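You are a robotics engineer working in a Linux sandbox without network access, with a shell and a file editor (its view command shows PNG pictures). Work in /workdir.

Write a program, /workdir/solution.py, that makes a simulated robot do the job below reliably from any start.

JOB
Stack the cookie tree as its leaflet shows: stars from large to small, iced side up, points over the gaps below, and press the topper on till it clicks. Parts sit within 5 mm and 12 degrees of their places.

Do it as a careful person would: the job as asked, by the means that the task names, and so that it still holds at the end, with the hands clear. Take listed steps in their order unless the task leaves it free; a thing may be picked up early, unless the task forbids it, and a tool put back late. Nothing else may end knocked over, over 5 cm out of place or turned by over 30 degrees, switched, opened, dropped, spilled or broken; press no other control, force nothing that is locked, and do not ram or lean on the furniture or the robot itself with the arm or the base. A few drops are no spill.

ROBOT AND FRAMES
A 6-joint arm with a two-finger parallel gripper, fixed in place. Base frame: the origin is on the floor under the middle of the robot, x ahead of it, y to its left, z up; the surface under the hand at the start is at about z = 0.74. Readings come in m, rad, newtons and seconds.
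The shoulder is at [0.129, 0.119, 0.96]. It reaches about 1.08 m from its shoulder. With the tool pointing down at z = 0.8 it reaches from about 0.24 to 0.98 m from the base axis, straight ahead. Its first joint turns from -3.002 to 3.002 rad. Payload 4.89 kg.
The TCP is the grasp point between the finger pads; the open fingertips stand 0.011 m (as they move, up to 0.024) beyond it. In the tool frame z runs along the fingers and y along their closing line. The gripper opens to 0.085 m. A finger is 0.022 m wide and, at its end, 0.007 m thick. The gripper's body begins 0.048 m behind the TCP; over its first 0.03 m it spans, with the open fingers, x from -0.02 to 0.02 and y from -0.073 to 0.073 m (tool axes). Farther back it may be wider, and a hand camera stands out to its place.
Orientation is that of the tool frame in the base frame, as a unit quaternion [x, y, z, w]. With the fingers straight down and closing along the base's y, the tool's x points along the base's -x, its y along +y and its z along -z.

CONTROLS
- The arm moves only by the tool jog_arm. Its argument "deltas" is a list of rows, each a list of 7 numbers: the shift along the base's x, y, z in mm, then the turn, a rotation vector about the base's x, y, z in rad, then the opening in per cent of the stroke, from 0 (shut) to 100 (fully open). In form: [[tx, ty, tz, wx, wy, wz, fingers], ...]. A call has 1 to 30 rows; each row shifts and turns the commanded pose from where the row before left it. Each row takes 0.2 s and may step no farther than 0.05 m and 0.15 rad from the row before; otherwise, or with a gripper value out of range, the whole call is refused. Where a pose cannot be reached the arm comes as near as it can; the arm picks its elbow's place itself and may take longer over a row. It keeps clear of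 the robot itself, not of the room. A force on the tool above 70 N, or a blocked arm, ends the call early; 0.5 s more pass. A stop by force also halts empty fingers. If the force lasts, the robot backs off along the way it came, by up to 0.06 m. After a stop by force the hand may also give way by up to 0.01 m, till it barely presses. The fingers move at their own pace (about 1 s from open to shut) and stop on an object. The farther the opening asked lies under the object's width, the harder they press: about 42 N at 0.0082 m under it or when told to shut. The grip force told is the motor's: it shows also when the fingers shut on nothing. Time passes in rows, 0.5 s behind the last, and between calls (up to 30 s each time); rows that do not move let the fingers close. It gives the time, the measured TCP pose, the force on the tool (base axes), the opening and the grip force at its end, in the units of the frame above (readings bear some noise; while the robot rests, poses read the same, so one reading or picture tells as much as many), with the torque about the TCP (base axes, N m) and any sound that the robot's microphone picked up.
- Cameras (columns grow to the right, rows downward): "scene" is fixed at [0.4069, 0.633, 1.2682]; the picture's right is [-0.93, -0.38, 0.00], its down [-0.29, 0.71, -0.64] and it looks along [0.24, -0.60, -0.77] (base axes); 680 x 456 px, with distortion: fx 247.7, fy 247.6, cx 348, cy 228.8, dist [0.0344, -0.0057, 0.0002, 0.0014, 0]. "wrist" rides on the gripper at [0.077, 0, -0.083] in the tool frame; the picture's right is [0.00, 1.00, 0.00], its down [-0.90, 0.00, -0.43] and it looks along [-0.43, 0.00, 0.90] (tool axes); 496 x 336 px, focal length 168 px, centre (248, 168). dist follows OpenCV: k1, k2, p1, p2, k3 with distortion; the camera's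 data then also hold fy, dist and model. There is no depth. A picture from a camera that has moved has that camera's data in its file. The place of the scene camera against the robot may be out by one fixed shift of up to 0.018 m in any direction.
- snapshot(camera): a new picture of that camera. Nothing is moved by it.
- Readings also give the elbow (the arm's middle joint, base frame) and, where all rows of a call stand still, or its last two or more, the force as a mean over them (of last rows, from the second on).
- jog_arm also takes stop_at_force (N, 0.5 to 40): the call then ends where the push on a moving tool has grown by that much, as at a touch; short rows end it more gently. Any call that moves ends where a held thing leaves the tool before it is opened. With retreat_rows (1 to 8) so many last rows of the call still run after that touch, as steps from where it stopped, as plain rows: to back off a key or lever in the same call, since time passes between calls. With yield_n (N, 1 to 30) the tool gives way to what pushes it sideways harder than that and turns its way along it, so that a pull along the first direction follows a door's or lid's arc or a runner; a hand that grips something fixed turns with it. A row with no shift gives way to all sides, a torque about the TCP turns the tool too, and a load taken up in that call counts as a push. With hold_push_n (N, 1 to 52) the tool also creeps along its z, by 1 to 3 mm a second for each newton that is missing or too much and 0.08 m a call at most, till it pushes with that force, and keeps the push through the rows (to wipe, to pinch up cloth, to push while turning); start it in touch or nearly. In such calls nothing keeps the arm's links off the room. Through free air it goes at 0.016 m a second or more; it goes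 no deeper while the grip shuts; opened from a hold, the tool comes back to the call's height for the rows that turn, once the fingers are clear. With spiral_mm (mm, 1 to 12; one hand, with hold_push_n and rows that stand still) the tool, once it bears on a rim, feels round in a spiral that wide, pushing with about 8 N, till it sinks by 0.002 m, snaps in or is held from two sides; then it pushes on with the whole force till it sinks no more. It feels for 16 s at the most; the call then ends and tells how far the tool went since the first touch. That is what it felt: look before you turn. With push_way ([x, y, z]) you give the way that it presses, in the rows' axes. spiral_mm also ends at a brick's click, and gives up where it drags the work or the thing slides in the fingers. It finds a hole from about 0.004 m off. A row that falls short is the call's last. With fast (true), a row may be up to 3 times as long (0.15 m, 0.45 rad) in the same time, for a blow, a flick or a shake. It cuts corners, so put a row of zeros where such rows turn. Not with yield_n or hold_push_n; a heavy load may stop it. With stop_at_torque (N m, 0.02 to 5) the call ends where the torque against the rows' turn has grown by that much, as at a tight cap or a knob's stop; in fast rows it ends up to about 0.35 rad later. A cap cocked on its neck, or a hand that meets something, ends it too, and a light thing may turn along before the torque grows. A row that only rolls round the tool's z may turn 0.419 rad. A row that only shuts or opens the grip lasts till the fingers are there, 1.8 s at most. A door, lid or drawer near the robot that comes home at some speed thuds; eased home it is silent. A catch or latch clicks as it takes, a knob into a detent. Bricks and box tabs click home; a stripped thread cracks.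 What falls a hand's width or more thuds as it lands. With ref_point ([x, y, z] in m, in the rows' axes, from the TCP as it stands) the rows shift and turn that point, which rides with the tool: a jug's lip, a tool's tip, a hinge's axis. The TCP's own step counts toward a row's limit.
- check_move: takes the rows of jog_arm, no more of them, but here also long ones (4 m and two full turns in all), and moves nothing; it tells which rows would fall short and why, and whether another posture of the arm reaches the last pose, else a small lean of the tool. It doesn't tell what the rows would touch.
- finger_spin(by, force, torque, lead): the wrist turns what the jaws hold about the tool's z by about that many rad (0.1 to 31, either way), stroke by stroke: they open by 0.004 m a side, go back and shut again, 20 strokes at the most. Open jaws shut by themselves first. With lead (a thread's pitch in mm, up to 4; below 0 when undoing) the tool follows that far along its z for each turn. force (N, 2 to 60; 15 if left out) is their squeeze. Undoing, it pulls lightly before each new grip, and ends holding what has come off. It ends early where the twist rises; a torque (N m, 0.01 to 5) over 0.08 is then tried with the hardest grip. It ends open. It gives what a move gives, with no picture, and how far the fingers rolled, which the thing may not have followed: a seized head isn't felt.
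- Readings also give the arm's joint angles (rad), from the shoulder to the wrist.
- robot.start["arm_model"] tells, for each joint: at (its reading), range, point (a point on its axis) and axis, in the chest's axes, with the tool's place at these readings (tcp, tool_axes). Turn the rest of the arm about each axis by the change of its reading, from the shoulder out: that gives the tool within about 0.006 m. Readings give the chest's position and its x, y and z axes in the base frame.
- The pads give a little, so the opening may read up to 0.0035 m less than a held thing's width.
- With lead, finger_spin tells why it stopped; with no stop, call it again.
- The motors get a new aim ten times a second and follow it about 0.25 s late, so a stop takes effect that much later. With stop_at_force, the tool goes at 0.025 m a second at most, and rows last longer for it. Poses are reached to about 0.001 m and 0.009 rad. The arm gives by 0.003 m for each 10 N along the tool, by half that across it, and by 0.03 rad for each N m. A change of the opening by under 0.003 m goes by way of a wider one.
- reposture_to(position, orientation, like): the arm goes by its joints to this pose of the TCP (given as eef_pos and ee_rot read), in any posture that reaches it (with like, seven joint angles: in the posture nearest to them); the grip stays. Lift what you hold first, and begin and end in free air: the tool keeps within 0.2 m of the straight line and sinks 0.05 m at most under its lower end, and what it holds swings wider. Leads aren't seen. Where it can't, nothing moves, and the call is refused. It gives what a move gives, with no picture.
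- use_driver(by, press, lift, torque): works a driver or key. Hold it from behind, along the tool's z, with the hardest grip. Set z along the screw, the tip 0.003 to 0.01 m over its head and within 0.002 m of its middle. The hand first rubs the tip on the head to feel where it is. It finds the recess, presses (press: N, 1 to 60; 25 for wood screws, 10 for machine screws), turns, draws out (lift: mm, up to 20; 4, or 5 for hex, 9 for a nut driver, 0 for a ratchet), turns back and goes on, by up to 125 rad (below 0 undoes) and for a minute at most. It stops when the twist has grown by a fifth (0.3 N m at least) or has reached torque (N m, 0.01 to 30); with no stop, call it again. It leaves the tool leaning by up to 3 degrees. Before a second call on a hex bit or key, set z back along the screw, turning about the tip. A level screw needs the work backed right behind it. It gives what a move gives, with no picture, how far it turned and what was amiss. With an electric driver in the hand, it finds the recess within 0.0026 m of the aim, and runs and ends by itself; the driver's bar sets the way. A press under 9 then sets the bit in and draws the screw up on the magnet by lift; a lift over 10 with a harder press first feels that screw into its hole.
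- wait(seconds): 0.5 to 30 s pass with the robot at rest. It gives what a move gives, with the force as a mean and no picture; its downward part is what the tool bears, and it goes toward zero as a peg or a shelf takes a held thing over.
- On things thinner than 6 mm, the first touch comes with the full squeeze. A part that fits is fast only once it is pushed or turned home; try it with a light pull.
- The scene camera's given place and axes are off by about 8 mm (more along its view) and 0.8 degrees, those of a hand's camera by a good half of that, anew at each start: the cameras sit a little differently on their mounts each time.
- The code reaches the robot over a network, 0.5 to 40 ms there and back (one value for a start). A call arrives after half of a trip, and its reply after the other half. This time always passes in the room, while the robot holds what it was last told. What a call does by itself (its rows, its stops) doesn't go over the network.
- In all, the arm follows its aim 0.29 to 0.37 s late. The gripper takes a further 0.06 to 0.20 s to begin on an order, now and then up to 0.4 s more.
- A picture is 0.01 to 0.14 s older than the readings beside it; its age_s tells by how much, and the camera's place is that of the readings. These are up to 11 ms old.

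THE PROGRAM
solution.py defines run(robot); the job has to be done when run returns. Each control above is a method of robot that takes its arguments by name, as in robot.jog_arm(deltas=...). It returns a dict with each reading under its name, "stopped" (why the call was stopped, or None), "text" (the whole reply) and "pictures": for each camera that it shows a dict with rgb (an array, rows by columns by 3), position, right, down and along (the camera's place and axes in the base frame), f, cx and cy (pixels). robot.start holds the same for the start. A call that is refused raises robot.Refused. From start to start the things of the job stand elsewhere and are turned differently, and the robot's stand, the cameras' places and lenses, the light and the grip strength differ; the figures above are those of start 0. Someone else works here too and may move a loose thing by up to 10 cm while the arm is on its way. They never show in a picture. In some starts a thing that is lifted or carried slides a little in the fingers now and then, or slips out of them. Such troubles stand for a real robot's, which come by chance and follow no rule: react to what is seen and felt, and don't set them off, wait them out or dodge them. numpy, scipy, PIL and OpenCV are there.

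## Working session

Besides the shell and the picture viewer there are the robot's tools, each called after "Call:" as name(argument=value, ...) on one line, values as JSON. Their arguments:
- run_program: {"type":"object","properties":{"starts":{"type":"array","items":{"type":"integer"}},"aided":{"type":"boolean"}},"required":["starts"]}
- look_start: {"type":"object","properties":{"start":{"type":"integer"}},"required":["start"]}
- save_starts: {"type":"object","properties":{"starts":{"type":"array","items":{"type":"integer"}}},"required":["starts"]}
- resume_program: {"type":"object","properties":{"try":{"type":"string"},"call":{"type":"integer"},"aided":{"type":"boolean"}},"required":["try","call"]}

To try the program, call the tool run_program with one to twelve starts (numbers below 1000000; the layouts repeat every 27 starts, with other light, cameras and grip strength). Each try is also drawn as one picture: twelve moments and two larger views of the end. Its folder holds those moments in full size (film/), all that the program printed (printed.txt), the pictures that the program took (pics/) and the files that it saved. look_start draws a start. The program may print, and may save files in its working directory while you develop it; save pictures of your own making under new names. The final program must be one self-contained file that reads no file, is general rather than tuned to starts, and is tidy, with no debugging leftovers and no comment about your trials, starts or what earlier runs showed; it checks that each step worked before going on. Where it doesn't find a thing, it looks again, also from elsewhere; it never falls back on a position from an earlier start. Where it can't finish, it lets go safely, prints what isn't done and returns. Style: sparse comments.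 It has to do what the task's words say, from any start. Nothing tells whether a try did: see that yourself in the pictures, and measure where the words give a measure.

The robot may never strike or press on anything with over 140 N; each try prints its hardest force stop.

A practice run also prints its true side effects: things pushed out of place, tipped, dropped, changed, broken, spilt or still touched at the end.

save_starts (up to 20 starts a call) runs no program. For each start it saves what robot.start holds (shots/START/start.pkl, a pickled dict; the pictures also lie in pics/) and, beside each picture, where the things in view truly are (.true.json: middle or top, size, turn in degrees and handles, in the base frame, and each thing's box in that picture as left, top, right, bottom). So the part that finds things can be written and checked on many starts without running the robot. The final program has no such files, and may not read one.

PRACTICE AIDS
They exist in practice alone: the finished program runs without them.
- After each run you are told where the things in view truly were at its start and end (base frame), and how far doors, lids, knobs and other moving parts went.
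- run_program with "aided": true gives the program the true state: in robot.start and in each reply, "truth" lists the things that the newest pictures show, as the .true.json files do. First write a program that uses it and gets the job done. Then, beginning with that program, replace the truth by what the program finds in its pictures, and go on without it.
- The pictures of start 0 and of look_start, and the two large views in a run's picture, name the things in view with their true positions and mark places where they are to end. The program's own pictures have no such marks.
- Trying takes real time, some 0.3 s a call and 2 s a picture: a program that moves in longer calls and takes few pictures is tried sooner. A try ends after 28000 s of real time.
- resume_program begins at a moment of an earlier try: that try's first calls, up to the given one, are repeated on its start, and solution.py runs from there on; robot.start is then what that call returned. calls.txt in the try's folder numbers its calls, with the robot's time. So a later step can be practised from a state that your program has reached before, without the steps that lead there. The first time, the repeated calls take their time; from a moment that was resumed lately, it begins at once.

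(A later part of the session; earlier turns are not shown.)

```bash
cd /workdir && ls && wc -l src/*.py && cat mk.sh && cat src/a_geo.py src/b_room.py
```

```text
__pycache__
build.sh
dev
dry.sh
exp_head.py
kin_test.py
lib0.py
mk.sh
pics
runs
shots
solution.py
src
src_v1
src_v2
src_v3
start0
surveys
  279 src/a_geo.py
  128 src/b_room.py
   72 src/c_arm.py
   91 src/d_view.py
  137 src/e_fit.py
  321 src/f_find.py
  112 src/g_plan.py
  591 src/h_job.py
   40 src/x_collect.py
   18 src/x_drop.py
   30 src/x_exp1.py
   93 src/x_log.py
    2 src/x_survey.py
 1914 total
#!/bin/bash
cd /workdir; ./build.sh a_geo.py b_room.py c_arm.py d_view.py e_fit.py f_find.py g_plan.py h_job.py "$@"
"""Stack the cookie tree: a ring and a star in turn, large to small, then the topper."""
import contextlib
import copy
import itertools
from collections import namedtuple

import cv2
import numpy as np
from scipy.spatial.transform import Rotation

TABLE = 0.74
BOARD_THICK, LEAFLET_WIDTH = 0.008, 0.42
BASE_RADIUS, BASE_THICK = 0.075, 0.021
ROD_RADIUS, ROD_TOP = 0.0042, 0.2193
RING_RADIUS, RING_THICK, HOLE_RADIUS = 0.012, 0.011, 0.005
STAR_RADII = [0.057 - 0.005 * k for k in range(8)]
STAR_THICK, STAR_TIP = 0.012, 0.0024
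SOCKET_RADIUS, SOCKET_HEIGHT = 0.0102, 0.017
PLATE_RADIUS, PLATE_THICK, TOPPER_HEIGHT = 0.017, 0.0086, 0.0463

STROKE = 0.0853
PAD = 0.011
SHOULDER = np.array([0.06, 0.0, 0.96])
UP = np.array([0.0, 0.0, 1.0])
DOWN = np.diag([-1.0, 1.0, -1.0])


class Setback(Exception):
    """A step went wrong and may be tried again."""


class NoWay(Setback):
    """The hand cannot get there."""


class GiveUp(Exception):
    """The job cannot be finished."""


# ---------------------------------------------------------------- poses

def pose(position=(0, 0, 0), rotation=None):
    result = np.eye(4)
    result[:3, 3] = position
    if rotation is not None:
        result[:3, :3] = rotation
    return result


def spin(axis, degrees):
    return Rotation.from_euler(axis, degrees, degrees=True).as_matrix()


def aim(heading, tilt):
    """Tool axes with the fingers leaning towards heading and the camera behind them."""
    return spin("ZY", [heading, -tilt]) @ DOWN


def twist(six):
    return pose(six[:3], Rotation.from_rotvec(six[3:]).as_matrix())


def shifted(frame, shift):
    return pose(frame[:3, 3] + shift, frame[:3, :3])


def inverse(frame):
    return pose(-frame[:3, :3].T @ frame[:3, 3], frame[:3, :3].T)


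def carry(frame, points):
    return points @ np.swapaxes(frame[..., :3, :3], -1, -2) + frame[..., None, :3, 3]


def unit(vectors):
    return vectors / (np.linalg.norm(vectors, axis=-1, keepdims=True) + 1e-12)


def wrap(degrees, period=360.0):
    return (degrees + period / 2) % period - period / 2


def level(heading):
    return np.array([np.cos(np.radians(heading)), np.sin(np.radians(heading)), 0.0])


def yaw_of(frame):
    return np.degrees(np.arctan2(frame[1, 0], frame[0, 0]))


def lean_of(frame):
    return np.degrees(np.arccos(np.clip(frame[2, 2], -1, 1)))


def bearing(point):
    return np.degrees(np.arctan2(point[1], point[0] - SHOULDER[0]))


def apart(a, b):
    return np.linalg.norm((a[:3, 3] - b[:3, 3])[:2])


def wrist_of(tools):
    """The wrist of each tool pose, its distance from the first joint's axis, and that joint's angle."""
    wrist = tools[..., :3, 3] - 0.242 * tools[..., :3, 2]
    x, y, _ = (wrist - SHOULDER).T
    span = np.hypot(x, y)
    return wrist, span, np.arctan2(y, x) - np.arcsin(0.134 / np.maximum(span, 0.14))


def tool_angles(frame):
    angles = Rotation.from_matrix(frame[:3, :3] @ DOWN).as_euler("ZYX", degrees=True)
    outward = np.degrees(wrist_of(frame)[2])
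    angles[0] = outward + wrap(angles[0] - outward)
    return angles


def line(start, end, step, turn=7.0, ease=False):
    """Tool poses from start (left out) to end; the wrist never turns through its limit."""
    a, b = tool_angles(start), tool_angles(end)
    length = max(np.linalg.norm(end[:3, 3] - start[:3, 3]) / step, np.abs(b - a).sum() / turn)
    count = int(length * (1.3 if ease else 1.0)) + 1
    share = np.arange(1, count + 1)[:, None] / count
    if ease:
        share = 0.4 * share + 0.6 * share ** 2 * (3 - 2 * share)
    poses = np.tile(np.eye(4), (count, 1, 1))
    poses[:, :3, :3] = spin("ZYX", a + share * (b - a)) @ DOWN
    poses[:, :3, 3] = start[:3, 3] + share * (end[:3, 3] - start[:3, 3])
    return poses


# ---------------------------------------------------------------- shapes

def circle(radius, z, count=32):
    angle = np.arange(count) * 2 * np.pi / count
    return np.c_[radius * np.cos(angle), radius * np.sin(angle), np.full(count, z)]


def prism(outline, shift):
    return np.vstack([outline, outline + shift])


def corners(box):
    return np.array(list(itertools.product(*box)))


def star_outline(radius, valley, tip, points=6):
    half = np.pi / points
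    point = np.array([[valley * np.cos(half), -valley * np.sin(half), 0],
                      [radius, -tip, 0], [radius, tip, 0]])
    return np.vstack([point @ spin("z", k * 360 / points).T for k in range(points)])


def star_pieces(outline, shift):
    points = [np.roll(outline, -k, axis=0)[:4] for k in range(0, len(outline), 3)]
    return [prism(flat, shift) for flat in points + [outline[::3]]]


class Shape:
    """Convex pieces and closed surface lines, each with the kind of edge it shows."""

    def __init__(self, kind, radius, height, pieces, lines=()):
        self.kind, self.radius, self.height = kind, radius, height
        self.pieces, self.lines = pieces, lines
        self.points = np.vstack([piece for piece, _ in pieces])


def star_shape(radius):
    outline = star_outline(radius - 0.0004, max(0.46 * radius, 0.014), STAR_TIP)
    pieces = [(piece, "warm") for piece in star_pieces(outline, STAR_THICK * UP)]
    icing = 0.837 * outline + (STAR_THICK + 0.0002) * UP
    holes = [(circle(HOLE_RADIUS, z, 16), "hole") for z in (0, STAR_THICK)]
    return Shape("star", radius, STAR_THICK, pieces, [(icing, "icing")] + holes)


def ring_shape():
    rim = circle(RING_RADIUS, 0)
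    lines = [(rim + z * UP, "any") for z in (0, RING_THICK)]
    lines += [(circle(HOLE_RADIUS, z, 16), "hole") for z in (0.0015, RING_THICK - 0.0015)]
    return Shape("ring", RING_RADIUS, RING_THICK, [(prism(rim, RING_THICK * UP), "any")], lines)


def topper_shape():
    socket = prism(circle(SOCKET_RADIUS, 0), SOCKET_HEIGHT * UP)
    outline = star_outline(PLATE_RADIUS, 0.0088, 0.0003, 5) @ spin("y", -90).T
    outline += [PLATE_THICK / -2, 0, TOPPER_HEIGHT - PLATE_RADIUS]
    pieces = [socket] + star_pieces(outline, [PLATE_THICK, 0, 0])
    return Shape("topper", PLATE_RADIUS, TOPPER_HEIGHT, [(piece, "warm") for piece in pieces])


def stand_shape(covered=0.0):
    """The stand, with its rod hidden up to the given height over the base."""
    rod = np.vstack([circle(ROD_RADIUS, BASE_THICK + covered), circle(ROD_RADIUS, ROD_TOP - 0.0015),
                     circle(0.0025, ROD_TOP)])
    return Shape("stand", BASE_RADIUS, ROD_TOP, [(rod, "warm")], [(circle(BASE_RADIUS, BASE_THICK, 64), "any")])


STARS = [star_shape(radius) for radius in STAR_RADII]
RING, TOPPER, STAND = ring_shape(), topper_shape(), stand_shape()
ORDER = [shape for star in STARS for shape in (RING, star)] + [TOPPER]


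class Thing:
    """A shape whose frame stands in the middle of its underside; match is the share of its edges seen."""

    def __init__(self, shape, frame, match=0.0):
        self.shape, self.frame, self.match = shape, frame, match

    @property
    def middle(self):
        return self.frame[:3, 3] + self.frame[:3, 2] * self.shape.height / 2

    @property
    def points(self):
        return carry(self.frame, self.shape.points)

    def flipped(self):
        return Thing(self.shape, self.frame @ flip(self.shape.height), self.match)


def flip(height):
    return pose(height * UP, spin("x", 180))


def ranked(things):
    return sorted(things, key=lambda thing: -thing.match)


def fingertip(opening):
    """How far the fingertips stand beyond the TCP; they swing on an arc."""
    return np.sqrt(0.05706 ** 2 - (opening / 2 - 0.0052) ** 2) - 0.0323


def hand_boxes(opening):
    """Boxes in the tool frame; the first four are the fingers."""
    tip, y = fingertip(opening), opening / 2
    finger = [((-PAD, PAD), (y, y + 0.0075), (tip - 0.037, tip)),
              ((-PAD, PAD), (y, y + 0.014), (tip - 0.037, tip - 0.008))]
    knuckle = [((-0.02, 0.02), (y - 0.004, y + 0.031), (-0.07, tip - 0.033))]
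    body = [((-0.02, 0.02), (-0.04, 0.04), (-0.09, -0.048)),
            ((-0.02, 0.02), (-0.068, 0.068), (-0.115, -0.065)),
            ((-0.039, 0.039), (-0.039, 0.039), (-0.2, -0.092)),
            ((-0.057, -0.03), (-0.023, 0.023), (-0.125, -0.095)),
            ((0.062, 0.104), (-0.018, 0.018), (-0.122, -0.086)),
            ((0.035, 0.07), (-0.01, 0.01), (-0.135, -0.105))]

    def both(boxes):
        return boxes + [(xs, (-ys[1], -ys[0]), zs) for xs, ys, zs in boxes]

    return np.array(both(finger) + both(knuckle) + body)


def box_skin(box, spacing):
    axes = [np.linspace(low, high, int((high - low) / spacing) + 2) for low, high in box]
    grid = np.stack(np.meshgrid(*axes), -1).reshape(-1, 3)
    return grid[((grid == box[:, 0]) | (grid == box[:, 1])).any(1)]


def arm_links(tools):
    """Whether each tool pose is in easy reach, and the links as (end, end, radius)."""
    wrist, span, swing = wrist_of(tools)
    out = np.c_[np.cos(swing), np.sin(swing), 0 * swing]
    side = np.cross(UP, out)
    back = np.cross(side, tools[:, :3, 2])
    knee = wrist + 0.1 * unit(back)
    ahead, rise = ((knee - SHOULDER) * out).sum(1), knee[:, 2] - SHOULDER[2]
    stretch = np.hypot(ahead, rise)
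    slope = np.arctan2(rise, ahead) + np.arccos(
        np.clip((0.425 ** 2 - 0.392 ** 2 + stretch ** 2) / (0.85 * stretch), -1, 1))
    elbow = SHOULDER + 0.425 * (out * np.cos(slope)[:, None] + UP * np.sin(slope)[:, None])
    roll = (tools[:, :3, 1] * side).sum(1)
    easy = ((stretch < 0.811) & (ahead > 0.16) & (span > 0.27) & (roll > -0.96)
            & (np.linalg.norm(back, axis=1) > 0.4))
    links = [(SHOULDER + 0.138 * side, elbow + 0.138 * side, 0.06),
             (elbow, elbow + 0.14 * side, 0.065),
             (elbow + 0.007 * side, knee - 0.127 * side, 0.06),
             (knee - 0.147 * side, knee, 0.056), (knee, wrist, 0.056)]
    return easy, links


# ---------------------------------------------------------------- free space

CELL = 0.002
GRID_X, GRID_Y = np.arange(0.1, 1.3, CELL), np.arange(-0.8, 1.0, CELL)
GRID = np.stack(np.meshgrid(GRID_X, GRID_Y, indexing="ij"), -1)


def cell_of(points):
    index = np.rint((points[..., :2] - GRID[0, 0]) / CELL).astype(int)
    return np.clip(index[..., 0], 0, len(GRID_X) - 1), np.clip(index[..., 1], 0, len(GRID_Y) - 1)


def around(point, radius):
    return np.linalg.norm(GRID - point[:2], axis=2) < radius


def disc(radius):
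    reach = int(round(radius / CELL))
    return cv2.getStructuringElement(cv2.MORPH_ELLIPSE, (2 * reach + 1,) * 2)


def paint(image, points, value):
    """Fill the outline of a convex piece into a map of the table."""
    cells = (points[:, 1::-1] - GRID[0, 0, ::-1]) / CELL
    cv2.fillConvexPoly(image, cv2.convexHull(np.rint(cells * 16).astype(np.int32)), value, shift=4)


class Space:
    """A height map of what stands on the table, and the rod."""

    def __init__(self, ground, things=(), stand=None):
        height = ground.copy()
        pieces = [carry(thing.frame, piece) for thing in things for piece, _ in thing.shape.pieces]
        self.rod = None
        if stand is not None:
            pieces.append(carry(stand.frame, STAND.lines[0][0]))
            self.rod = stand.frame[:3, 3] + np.linspace(BASE_THICK, ROD_TOP, 41)[:, None] * UP
        layer = np.zeros_like(height)
        for piece in sorted(pieces, key=lambda piece: piece[:, 2].max()):
            paint(layer, piece, float(piece[:, 2].max()))
        self.height = np.maximum(height, layer)
        self.grown = {}

    def under(self, points, margin):
        if margin not in self.grown:
            kernel = disc(margin) if margin < 0.02 else np.ones(disc(margin).shape, np.uint8)
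            self.grown[margin] = cv2.dilate(self.height, kernel)
        return self.grown[margin][cell_of(points)]

    def above(self, tools, points, margin, gap):
        points = carry(tools, points)
        return (points[..., 2] - self.under(points, margin)).min(1) > gap

    def arm_free(self, tools, slack):
        free, links = arm_links(tools)
        for a, b, radius in links:
            spine = a[:, None] + np.linspace(0, 1, 6)[:, None] * (b - a)[:, None]
            free &= (spine[..., 2] - self.under(spine, 0.05)).min(1) > radius
            if self.rod is not None:
                to_rod, axis = self.rod[::4] - a[:, None], (b - a)[:, None]
                share = np.clip((to_rod * axis).sum(2) / (axis ** 2).sum(2), 0, 1)
                distance = np.linalg.norm(to_rod - share[..., None] * axis, axis=2).min(1)
                free &= distance > radius + 0.012 + slack
        return free

    def rod_gap(self, tools, boxes):
        if self.rod is None:
            return np.ones(len(tools))
        rod = ((self.rod - tools[:, None, :3, 3]) @ tools[:, :3, :3])[:, :, None]
        outside = np.maximum(np.maximum(boxes[..., 0] - rod, rod - boxes[..., 1]), 0)
        return np.linalg.norm(outside, axis=3).min((1, 2)) - ROD_RADIUS

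    def free(self, tools, opening, load=None, margin=0.002, gap=0.0, threaded=False):
        """Which tool poses keep arm, hand and load (a Thing in the tool frame) off everything."""
        tools = np.reshape(tools, (-1, 4, 4))
        free = self.arm_free(tools, gap)
        tools, boxes = tools[free], hand_boxes(opening)
        if not len(tools):
            return free
        fingers = np.vstack([box_skin(box, 0.005) for box in boxes[:4]])
        body = np.vstack([box_skin(box, 0.02) for box in boxes[4:]])
        clear = self.above(tools, fingers, margin, gap) & self.above(tools, body, 0.01, gap + 0.002)
        clear &= self.rod_gap(tools, boxes[6 * threaded:]) > 0.004 + gap
        if load is not None:
            clear &= self.above(tools, carry(load.frame, load.shape.points), 0.01, gap)
            extent = np.c_[load.shape.points.min(0), load.shape.points.max(0)]
            clear &= self.rod_gap(tools @ load.frame, extent[None]) > 0.004 + gap
        free[free] = clear
        return free

    def route(self, start, goal, opening, load=None):
        """Corner poses of a free way from start to goal, or None."""
        def passable(a, b):
            poses = line(a, b, 0.01, 4.0)
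            from_ends = np.min([np.linalg.norm(poses[:, :3, 3] - end[:3, 3], axis=1)
                                for end in (start, goal)], axis=0)
            far = from_ends > 0.04
            leaving = np.linalg.norm(poses[:, :3, 3] - start[:3, 3], axis=1) < 0.04
            near = ~far & ~(leaving & hemmed_in & (b[2, 3] > a[2, 3] + 0.02))
            return (self.free(poses[far], opening, load, 0.01, 0.01).all()
                    and self.free(poses[near], opening, load, 0.004, 0.001).all())

        def exits(end):
            inward = -level(bearing(end[:3, 3]))
            upright = aim(tool_angles(end)[0], 15)
            for height in (end[2, 3] + 0.04, 0.9, 1.02, 1.08):
                for pull, rotation in itertools.product((0, 0.06, 0.15, -0.06), (end[:3, :3], upright)):
                    if height >= end[2, 3]:
                        yield pose(end[:3, 3] + (height - end[2, 3]) * UP + pull * inward, rotation)

        def length(way):
            return sum(np.linalg.norm(b[:3, 3] - a[:3, 3]) + 0.03 for a, b in zip(way, way[1:]))

        hemmed_in = not self.free(start, opening, load, 0.004, 0.001)[0]
        if passable(start, goal):
            return [goal]
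        firsts = [start] + [p for p in exits(start) if passable(start, p)]
        lasts = [goal] + [p for p in exits(goal) if passable(p, goal)]
        ways = sorted(([start, a, b, goal] for a in firsts for b in lasts), key=length)
        hub = pose((0.55, 0.15, 1.06), aim(10, 10))
        for middle in ([], [hub]):
            for _, a, b, _ in ways[:: 1 + len(ways) // 150]:
                way = [a] + middle + [b]
                if all(passable(p, q) for p, q in zip(way, way[1:])):
                    return [p for p in way if p is not start and p is not goal] + [goal]
        return None
```

```bash
cd /workdir && cat src/c_arm.py src/d_view.py src/e_fit.py
```

```text
# ---------------------------------------------------------------- motion

class Arm:
    """Moves the tool by absolute poses: target is where it is told to be, tool where it is."""

    def __init__(self, robot):
        self.robot = robot
        self.read(robot.start)
        self.target, self.opening = self.tool, STROKE
        self.clicked = False

    def read(self, reply):
        self.reply, self.width = reply, reply["width"]
        self.tool = pose(reply["eef_pos"], Rotation.from_quat(reply["ee_rot"]).as_matrix())

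    def send(self, poses, **options):
        """Go through these poses; tells if a touch that was asked for ended the move."""
        for first in range(0, len(poses), 30):
            rows = []
            for step in poses[first:first + 30]:
                turn = Rotation.from_matrix(step[:3, :3] @ self.target[:3, :3].T).as_rotvec()
                shift = 1000 * (step[:3, 3] - self.target[:3, 3])
                rows.append([float(v) for v in (*shift, *turn, min(100, 100 * self.opening / STROKE))])
                self.target = step
            self.read(self.robot.jog_arm(deltas=rows, **options))
            self.clicked |= any(sound in str(self.reply.get("heard")) for sound in ("snap", "click"))
            stopped = self.reply["stopped"]
            if stopped or "yield_n" in options:
                self.target = self.tool
            if stopped and "as was asked" not in stopped:
                raise Setback(stopped.split(";")[0])
            if stopped:
                return True
        return False

    def follow(self, way, step=0.045):
        ends = [self.target] + list(way)
        self.send([p for a, b in zip(ends, ends[1:]) for p in (*line(a, b, step, ease=True), b)])

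    def move_by(self, shift):
        self.follow([shifted(self.target, shift)], 0.02)

    def lower(self, depth, step, force, **options):
        """Go down by this much; tells if something bars the way. A touch counts once it repeats."""
        bottom, touch = self.target[2, 3] - depth, np.inf
        for _ in range(12):
            way = line(self.target, shifted(self.target, (bottom - self.target[2, 3]) * UP), step)
            if self.send(way[:30], stop_at_force=force, **options):
                if self.tool[2, 3] > touch - 0.0004:
                    break
                touch = self.tool[2, 3]
            elif len(way) <= 30:
                return False
        return True

    def grip(self, opening):
        self.opening = float(np.clip(opening, 0, STROKE))
        self.send([self.target])

    def holding(self):
        self.send([self.target])
        return self.width > self.opening + 0.001 and self.reply["finger_force"] > 2

    def settle(self, goal):
        """The joints stick a little: nudge until the readings agree with the goal."""
        for _ in range(4):
            error = goal[:3, 3] - self.tool[:3, 3]
            if np.linalg.norm(error) < 0.0006:
                break
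            self.send([shifted(self.target, 0.7 * error)])


# ---------------------------------------------------------------- pictures

MOUNT = pose((0.077, 0, -0.083), spin("ZX", [90, -25.5]))


def sample(image, pixels):
    flat = pixels.reshape(-1, 2)
    padded = np.vstack([flat, np.zeros((-len(flat) % 1024, 2))]).astype(np.float32)
    values = cv2.remap(image, padded.reshape(-1, 1024, 2), None, cv2.INTER_LINEAR)
    return values.reshape(-1, *image.shape[2:])[:len(flat)].reshape(pixels.shape[:-1] + image.shape[2:])


def warmth(rgb):
    return (rgb[..., 0] - rgb[..., 2]) / (rgb.sum(-1) + 0.1)


class Eye:
    """What all pictures share: colour balance, how keen edges look, and the camera's seat on its mount."""

    def __init__(self, picture, tool):
        self.offset = (tool @ MOUNT)[:3, 3] - picture["position"]
        rgb = picture["rgb"].reshape(-1, 3) / 255.0
        rgb = rgb[(rgb.min(1) > 0.2) & (rgb.max(1) < 0.9)]
        self.gain = 1 / np.median(rgb / rgb.mean(1, keepdims=True), axis=0)
        self.seat, self.keen = np.eye(4), 1.0


class View:
    def __init__(self, eye, picture, opening, load=None):
        self.eye, self.load = eye, load
        axes = np.c_[picture["right"], picture["down"], picture["along"]]
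        self.told = pose(picture["position"] + eye.offset, Rotation.from_matrix(axes).as_matrix())
        self.focal, self.centre = picture["f"], np.array([picture["cx"], picture["cy"]]) - 0.5
        self.rgb = (picture["rgb"] * eye.gain / 255).astype(np.float32)
        self.clear = np.ones(self.rgb.shape[:2], np.float32)
        for box in hand_boxes(opening)[:7]:
            self.hide(carry(self.told @ inverse(MOUNT), corners(box)))
        self.clear[:2] = self.clear[-2:] = self.clear[:, :2] = self.clear[:, -2:] = 0

    @property
    def camera(self):
        return self.told @ self.eye.seat

    def project(self, points):
        local = (points - self.camera[:3, 3]) @ self.camera[:3, :3]
        return self.focal * local[..., :2] / np.maximum(local[..., 2:], 0.004) + self.centre

    def hide(self, points):
        hull = cv2.convexHull(np.rint(self.project(points)).astype(np.int32))
        cv2.fillConvexPoly(self.clear, hull, 0)
        cv2.polylines(self.clear, [hull], True, 0, 7)

    def without(self, things):
        """This view with what these things and the held part cover left out."""
        view = copy.copy(self)
        view.clear = self.clear.copy()
        for thing in filter(None, [self.load, *things]):
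            for piece, _ in thing.shape.pieces:
                view.hide(carry(thing.frame, piece))
        return view

    def sharpness(self, points):
        """Pixels per millimetre on a level surface at these points; 0 where they don't show."""
        sight = self.camera[:3, 3] - points
        distance = np.linalg.norm(sight, axis=-1)
        shown = (sample(self.clear, self.project(points)) > 0.99) & (sight @ self.camera[:3, 2] < 0)
        return shown * np.sqrt(np.maximum(sight[..., 2], 0) / distance) * self.focal / distance / 1000


def chart(views, height, area=GRID[..., 0] > 0):
    """A map of the table at this height, from the sharpest views with the least glare."""
    left, top, width, depth = cv2.boundingRect(cv2.dilate(area.astype(np.uint8), np.ones((41, 41))))
    window = np.s_[top:top + depth, left:left + width]
    points = np.dstack([GRID, np.broadcast_to(height, area.shape)])[window].astype(np.float32)
    total, (weights, sharpest) = np.zeros((*area.shape, 3)), np.zeros((2, *area.shape))
    for view in views:
        rgb, sharpness = sample(view.rgb, view.project(points)), view.sharpness(points)
        glare = cv2.blur(rgb.min(2), (25, 25))
        weight = (sharpness / np.maximum(glare, 0.45)) ** 6
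        weight *= cv2.erode(cv2.blur((sharpness > 0).astype(np.float32), (9, 9)), disc(0.006))
        total[window] += weight[..., None] * rgb
        weights[window] += weight
        sharpest[window] = np.maximum(sharpest[window], sharpness * (weight > 0))
    return (total / (weights[..., None] + 1e-20)).astype(np.float32), sharpest


def best_views(views, point, count):
    rated = sorted(((view.sharpness(point[None])[0], k) for k, view in enumerate(views)), reverse=True)
    return [views[k] for sharpness, k in rated[:count] if sharpness > 0.4 * rated[0][0]]


# ---------------------------------------------------------------- fitting shapes to pictures

EDGE_KINDS = ["warm", "icing", "hole", "any"]
FREE = np.array([0.02, 0.02, 0.02, 0.5, 0.5, 0.5])
LOOSE = np.array([0.01, 0.01, 0.004, 0.2, 0.2, 0.3])
ON_ROD = np.array([0.001, 0.001, 0.004, 0.03, 0.03, 0.3])
TURNING = np.array([0.0007, 0.0007, 0.001, 0.01, 0.01, 0.1])
SINKING = np.array([0.0003, 0.0003, 0.004, 0.01, 0.01, 0.02])
HINGED = np.array([0.0003, 0.0003, 0.004, 0.01, 0.15, 0.02])
FLAT = np.array([0.02, 0.02, 1e-5, 1e-4, 1e-4, 0.5])


def outward(pixels):
    step = np.roll(pixels, -1, axis=0) - pixels
    sense = np.sign((pixels[:, 0] * step[:, 1] - pixels[:, 1] * step[:, 0]).sum())
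    return sense * unit(step[:, ::-1] * [1, -1]), np.linalg.norm(step, axis=1)


def edges_of(thing, view):
    """Points (in the thing's frame) where edges should show, their normals and kinds."""
    loops, hulls = [], []
    for piece, kind in thing.shape.pieces:
        pixels = view.project(carry(thing.frame, piece))
        order = cv2.convexHull(pixels.astype(np.float32), returnPoints=False)[:, 0]
        loops.append((piece[order], pixels[order], kind))
    eye_level = (inverse(thing.frame) @ view.camera)[2, 3]
    loops += [(loop, view.project(carry(thing.frame, loop)), kind)
              for loop, kind in thing.shape.lines if (eye_level - loop[0, 2]) * np.sign(loop[0, 2] - 0.005) > 0.01]
    found = []
    for number, (loop, pixels, kind) in enumerate(loops):
        normals, lengths = outward(pixels)
        is_hull = number < len(thing.shape.pieces)
        if is_hull:
            hulls.append((normals, (normals * pixels).sum(1)))
        ends = np.cumsum(lengths)
        spacing = max(2.0, ends[-1] / 250)
        along = np.arange(spacing / 2, ends[-1], spacing)
        side = np.searchsorted(ends, along)
        share = ((ends[side] - along) / lengths[side])[:, None]
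        points = share * loop[side] + (1 - share) * loop[(side + 1) % len(loop)]
        found.append(np.c_[points, normals[side], np.tile([EDGE_KINDS.index(kind), is_hull], (len(side), 1))])
    found = np.vstack(found)
    pixels = view.project(carry(thing.frame, found[:, :3]))
    shown = sample(view.clear, pixels) > 0.99
    for normals, limits in hulls:
        shown &= (found[:, 6] == 0) | (((pixels + 1.5 * found[:, 3:5]) @ normals.T > limits).any(1))
    return found[shown, :3], found[shown, 3:5], found[shown, 5].astype(int)


def seek(view, pixels, normals, kinds, reach):
    """How far along its normal each edge really lies, and how plain it is."""
    pitch = max(0.5, reach / 8)
    steps = pitch * np.arange(-round(reach / pitch) - 3, round(reach / pitch) + 4)
    rgb = sample(view.rgb, pixels[:, None] + steps[:, None] * normals[:, None])
    light, warm, pale = rgb.mean(2), warmth(rgb), rgb[..., 2]
    local = light[:, 3:-1] + light[:, 1:-3] + 0.2
    responses = np.stack([
        (warm[:, 1:-3] - warm[:, 3:-1]) / 0.08,
        (pale[:, 2:-2] - np.maximum(pale[:, :-4], pale[:, 4:])) / local / 0.04,
        (light[:, 3:-1] - light[:, 1:-3]) / local / 0.1,
        np.linalg.norm(rgb[:, 3:-1] - rgb[:, 1:-3], axis=2) / local / 0.12])
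    rows, steps = np.arange(len(pixels)), steps[2:-2]
    response = responses[kinds, rows]
    before, here, after = response[:, :-2], response[:, 1:-1], response[:, 2:]
    merit = np.sqrt(np.maximum(here, 0)) * np.exp(-0.5 * (steps[1:-1] / reach) ** 2)
    merit *= (here >= before) & (here >= after)
    best = merit.argmax(1)
    before, here, after = before[rows, best], here[rows, best], after[rows, best]
    peak = np.clip(0.5 * (before - after) / np.minimum(before - 2 * here + after, -1e-6), -0.5, 0.5)
    return steps[1:-1][best] + pitch * peak, np.clip(here, 0, 1) * (merit[rows, best] > 0)


def equations(thing, views, reach):
    """Normal equations for a twist of the thing and of the camera's seat, and the match per view."""
    matrix, vector, matches = np.zeros((12, 12)), np.zeros(12), []
    for view in views:
        points, normals, kinds = edges_of(thing, view)
        if len(points) < 8:
            continue
        relative = inverse(view.camera) @ thing.frame
        local = carry(relative, points)
        scale = view.focal / 1000 / max(np.median(local[:, 2]), 0.03)
        span = max(1.5, reach * scale)
        miss, plain = seek(view, view.project(carry(thing.frame, points)), normals, kinds, span)
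        slope = np.c_[normals, -(normals * local[:, :2]).sum(1) / local[:, 2]] * view.focal / local[:, 2:]
        own = slope @ relative[:3, :3]
        rows = np.c_[own, np.cross(points, own), -slope, -np.cross(local, slope)]
        weight = plain / (1 + (miss / (0.35 * span)) ** 2) ** 1.5
        matrix += rows.T @ (rows * weight[:, None])
        vector += rows.T @ (miss * weight)
        matches.append((len(points), (plain * np.exp(-(miss / max(0.8, 0.6 * scale)) ** 2)).mean() / view.eye.keen))
    return matrix, vector, np.reshape(matches, (-1, 2))


def difference(a, b):
    step = inverse(a) @ b
    return np.r_[step[:3, 3], Rotation.from_matrix(step[:3, :3]).as_rotvec()]


def fit(thing, views, slack=FREE, reaches=(4, 3, 2, 2, 1, 1), pivot=np.eye(4)):
    """The thing moved to where the views show it.

    Slack tells how freely it moves along and about the pivot's axes. Each round looks for
    the edges within its reach, in millimetres.
    """
    axes = pivot[:3, :3]
    basis = np.block([[axes, np.cross(pivot[:3, 3], axes.T).T], [np.zeros((3, 3)), axes]])
    moved = Thing(thing.shape, thing.frame)
    for reach in reaches:
        matrix, vector, matches = equations(moved, views, reach)
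        pull = difference(moved.frame @ pivot, thing.frame @ pivot) / slack ** 2
        step = np.linalg.solve(basis.T @ matrix[:6, :6] @ basis + np.diag(slack ** -2.0), vector[:6] @ basis + pull)
        moved.frame = moved.frame @ pivot @ twist(step) @ inverse(pivot)
    moved.match = (matches[:, 0] @ matches[:, 1]) / max(matches[:, 0].sum(), 1)
    return moved


def calibrate(eye, sightings, reaches=(2, 2, 1, 1)):
    """Find the camera's seat from (thing, views, slack); the things are moved along."""
    firsts = [thing.frame for thing, _, _ in sightings]
    spread = np.array([0.004] * 3 + [0.008] * 3)
    for reach in reaches:
        matrix, vector = np.diag(spread ** -2.0), difference(eye.seat, np.eye(4)) / spread ** 2
        parts = []
        for (thing, views, slack), first in zip(sightings, firsts):
            full, right, _ = equations(thing, views, reach)
            own = np.linalg.inv(full[:6, :6] + np.diag(slack ** -2.0))
            pull = right[:6] + difference(thing.frame, first) / slack ** 2
            matrix += full[6:, 6:] - full[6:, :6] @ own @ full[:6, 6:]
            vector += right[6:] - full[6:, :6] @ own @ pull
            parts.append((own @ pull, own @ full[:6, 6:]))
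        step = np.linalg.solve(matrix, vector)
        eye.seat = eye.seat @ twist(step)
        for (thing, _, _), (alone, coupling) in zip(sightings, parts):
            thing.frame = thing.frame @ twist(alone - coupling @ step)
```

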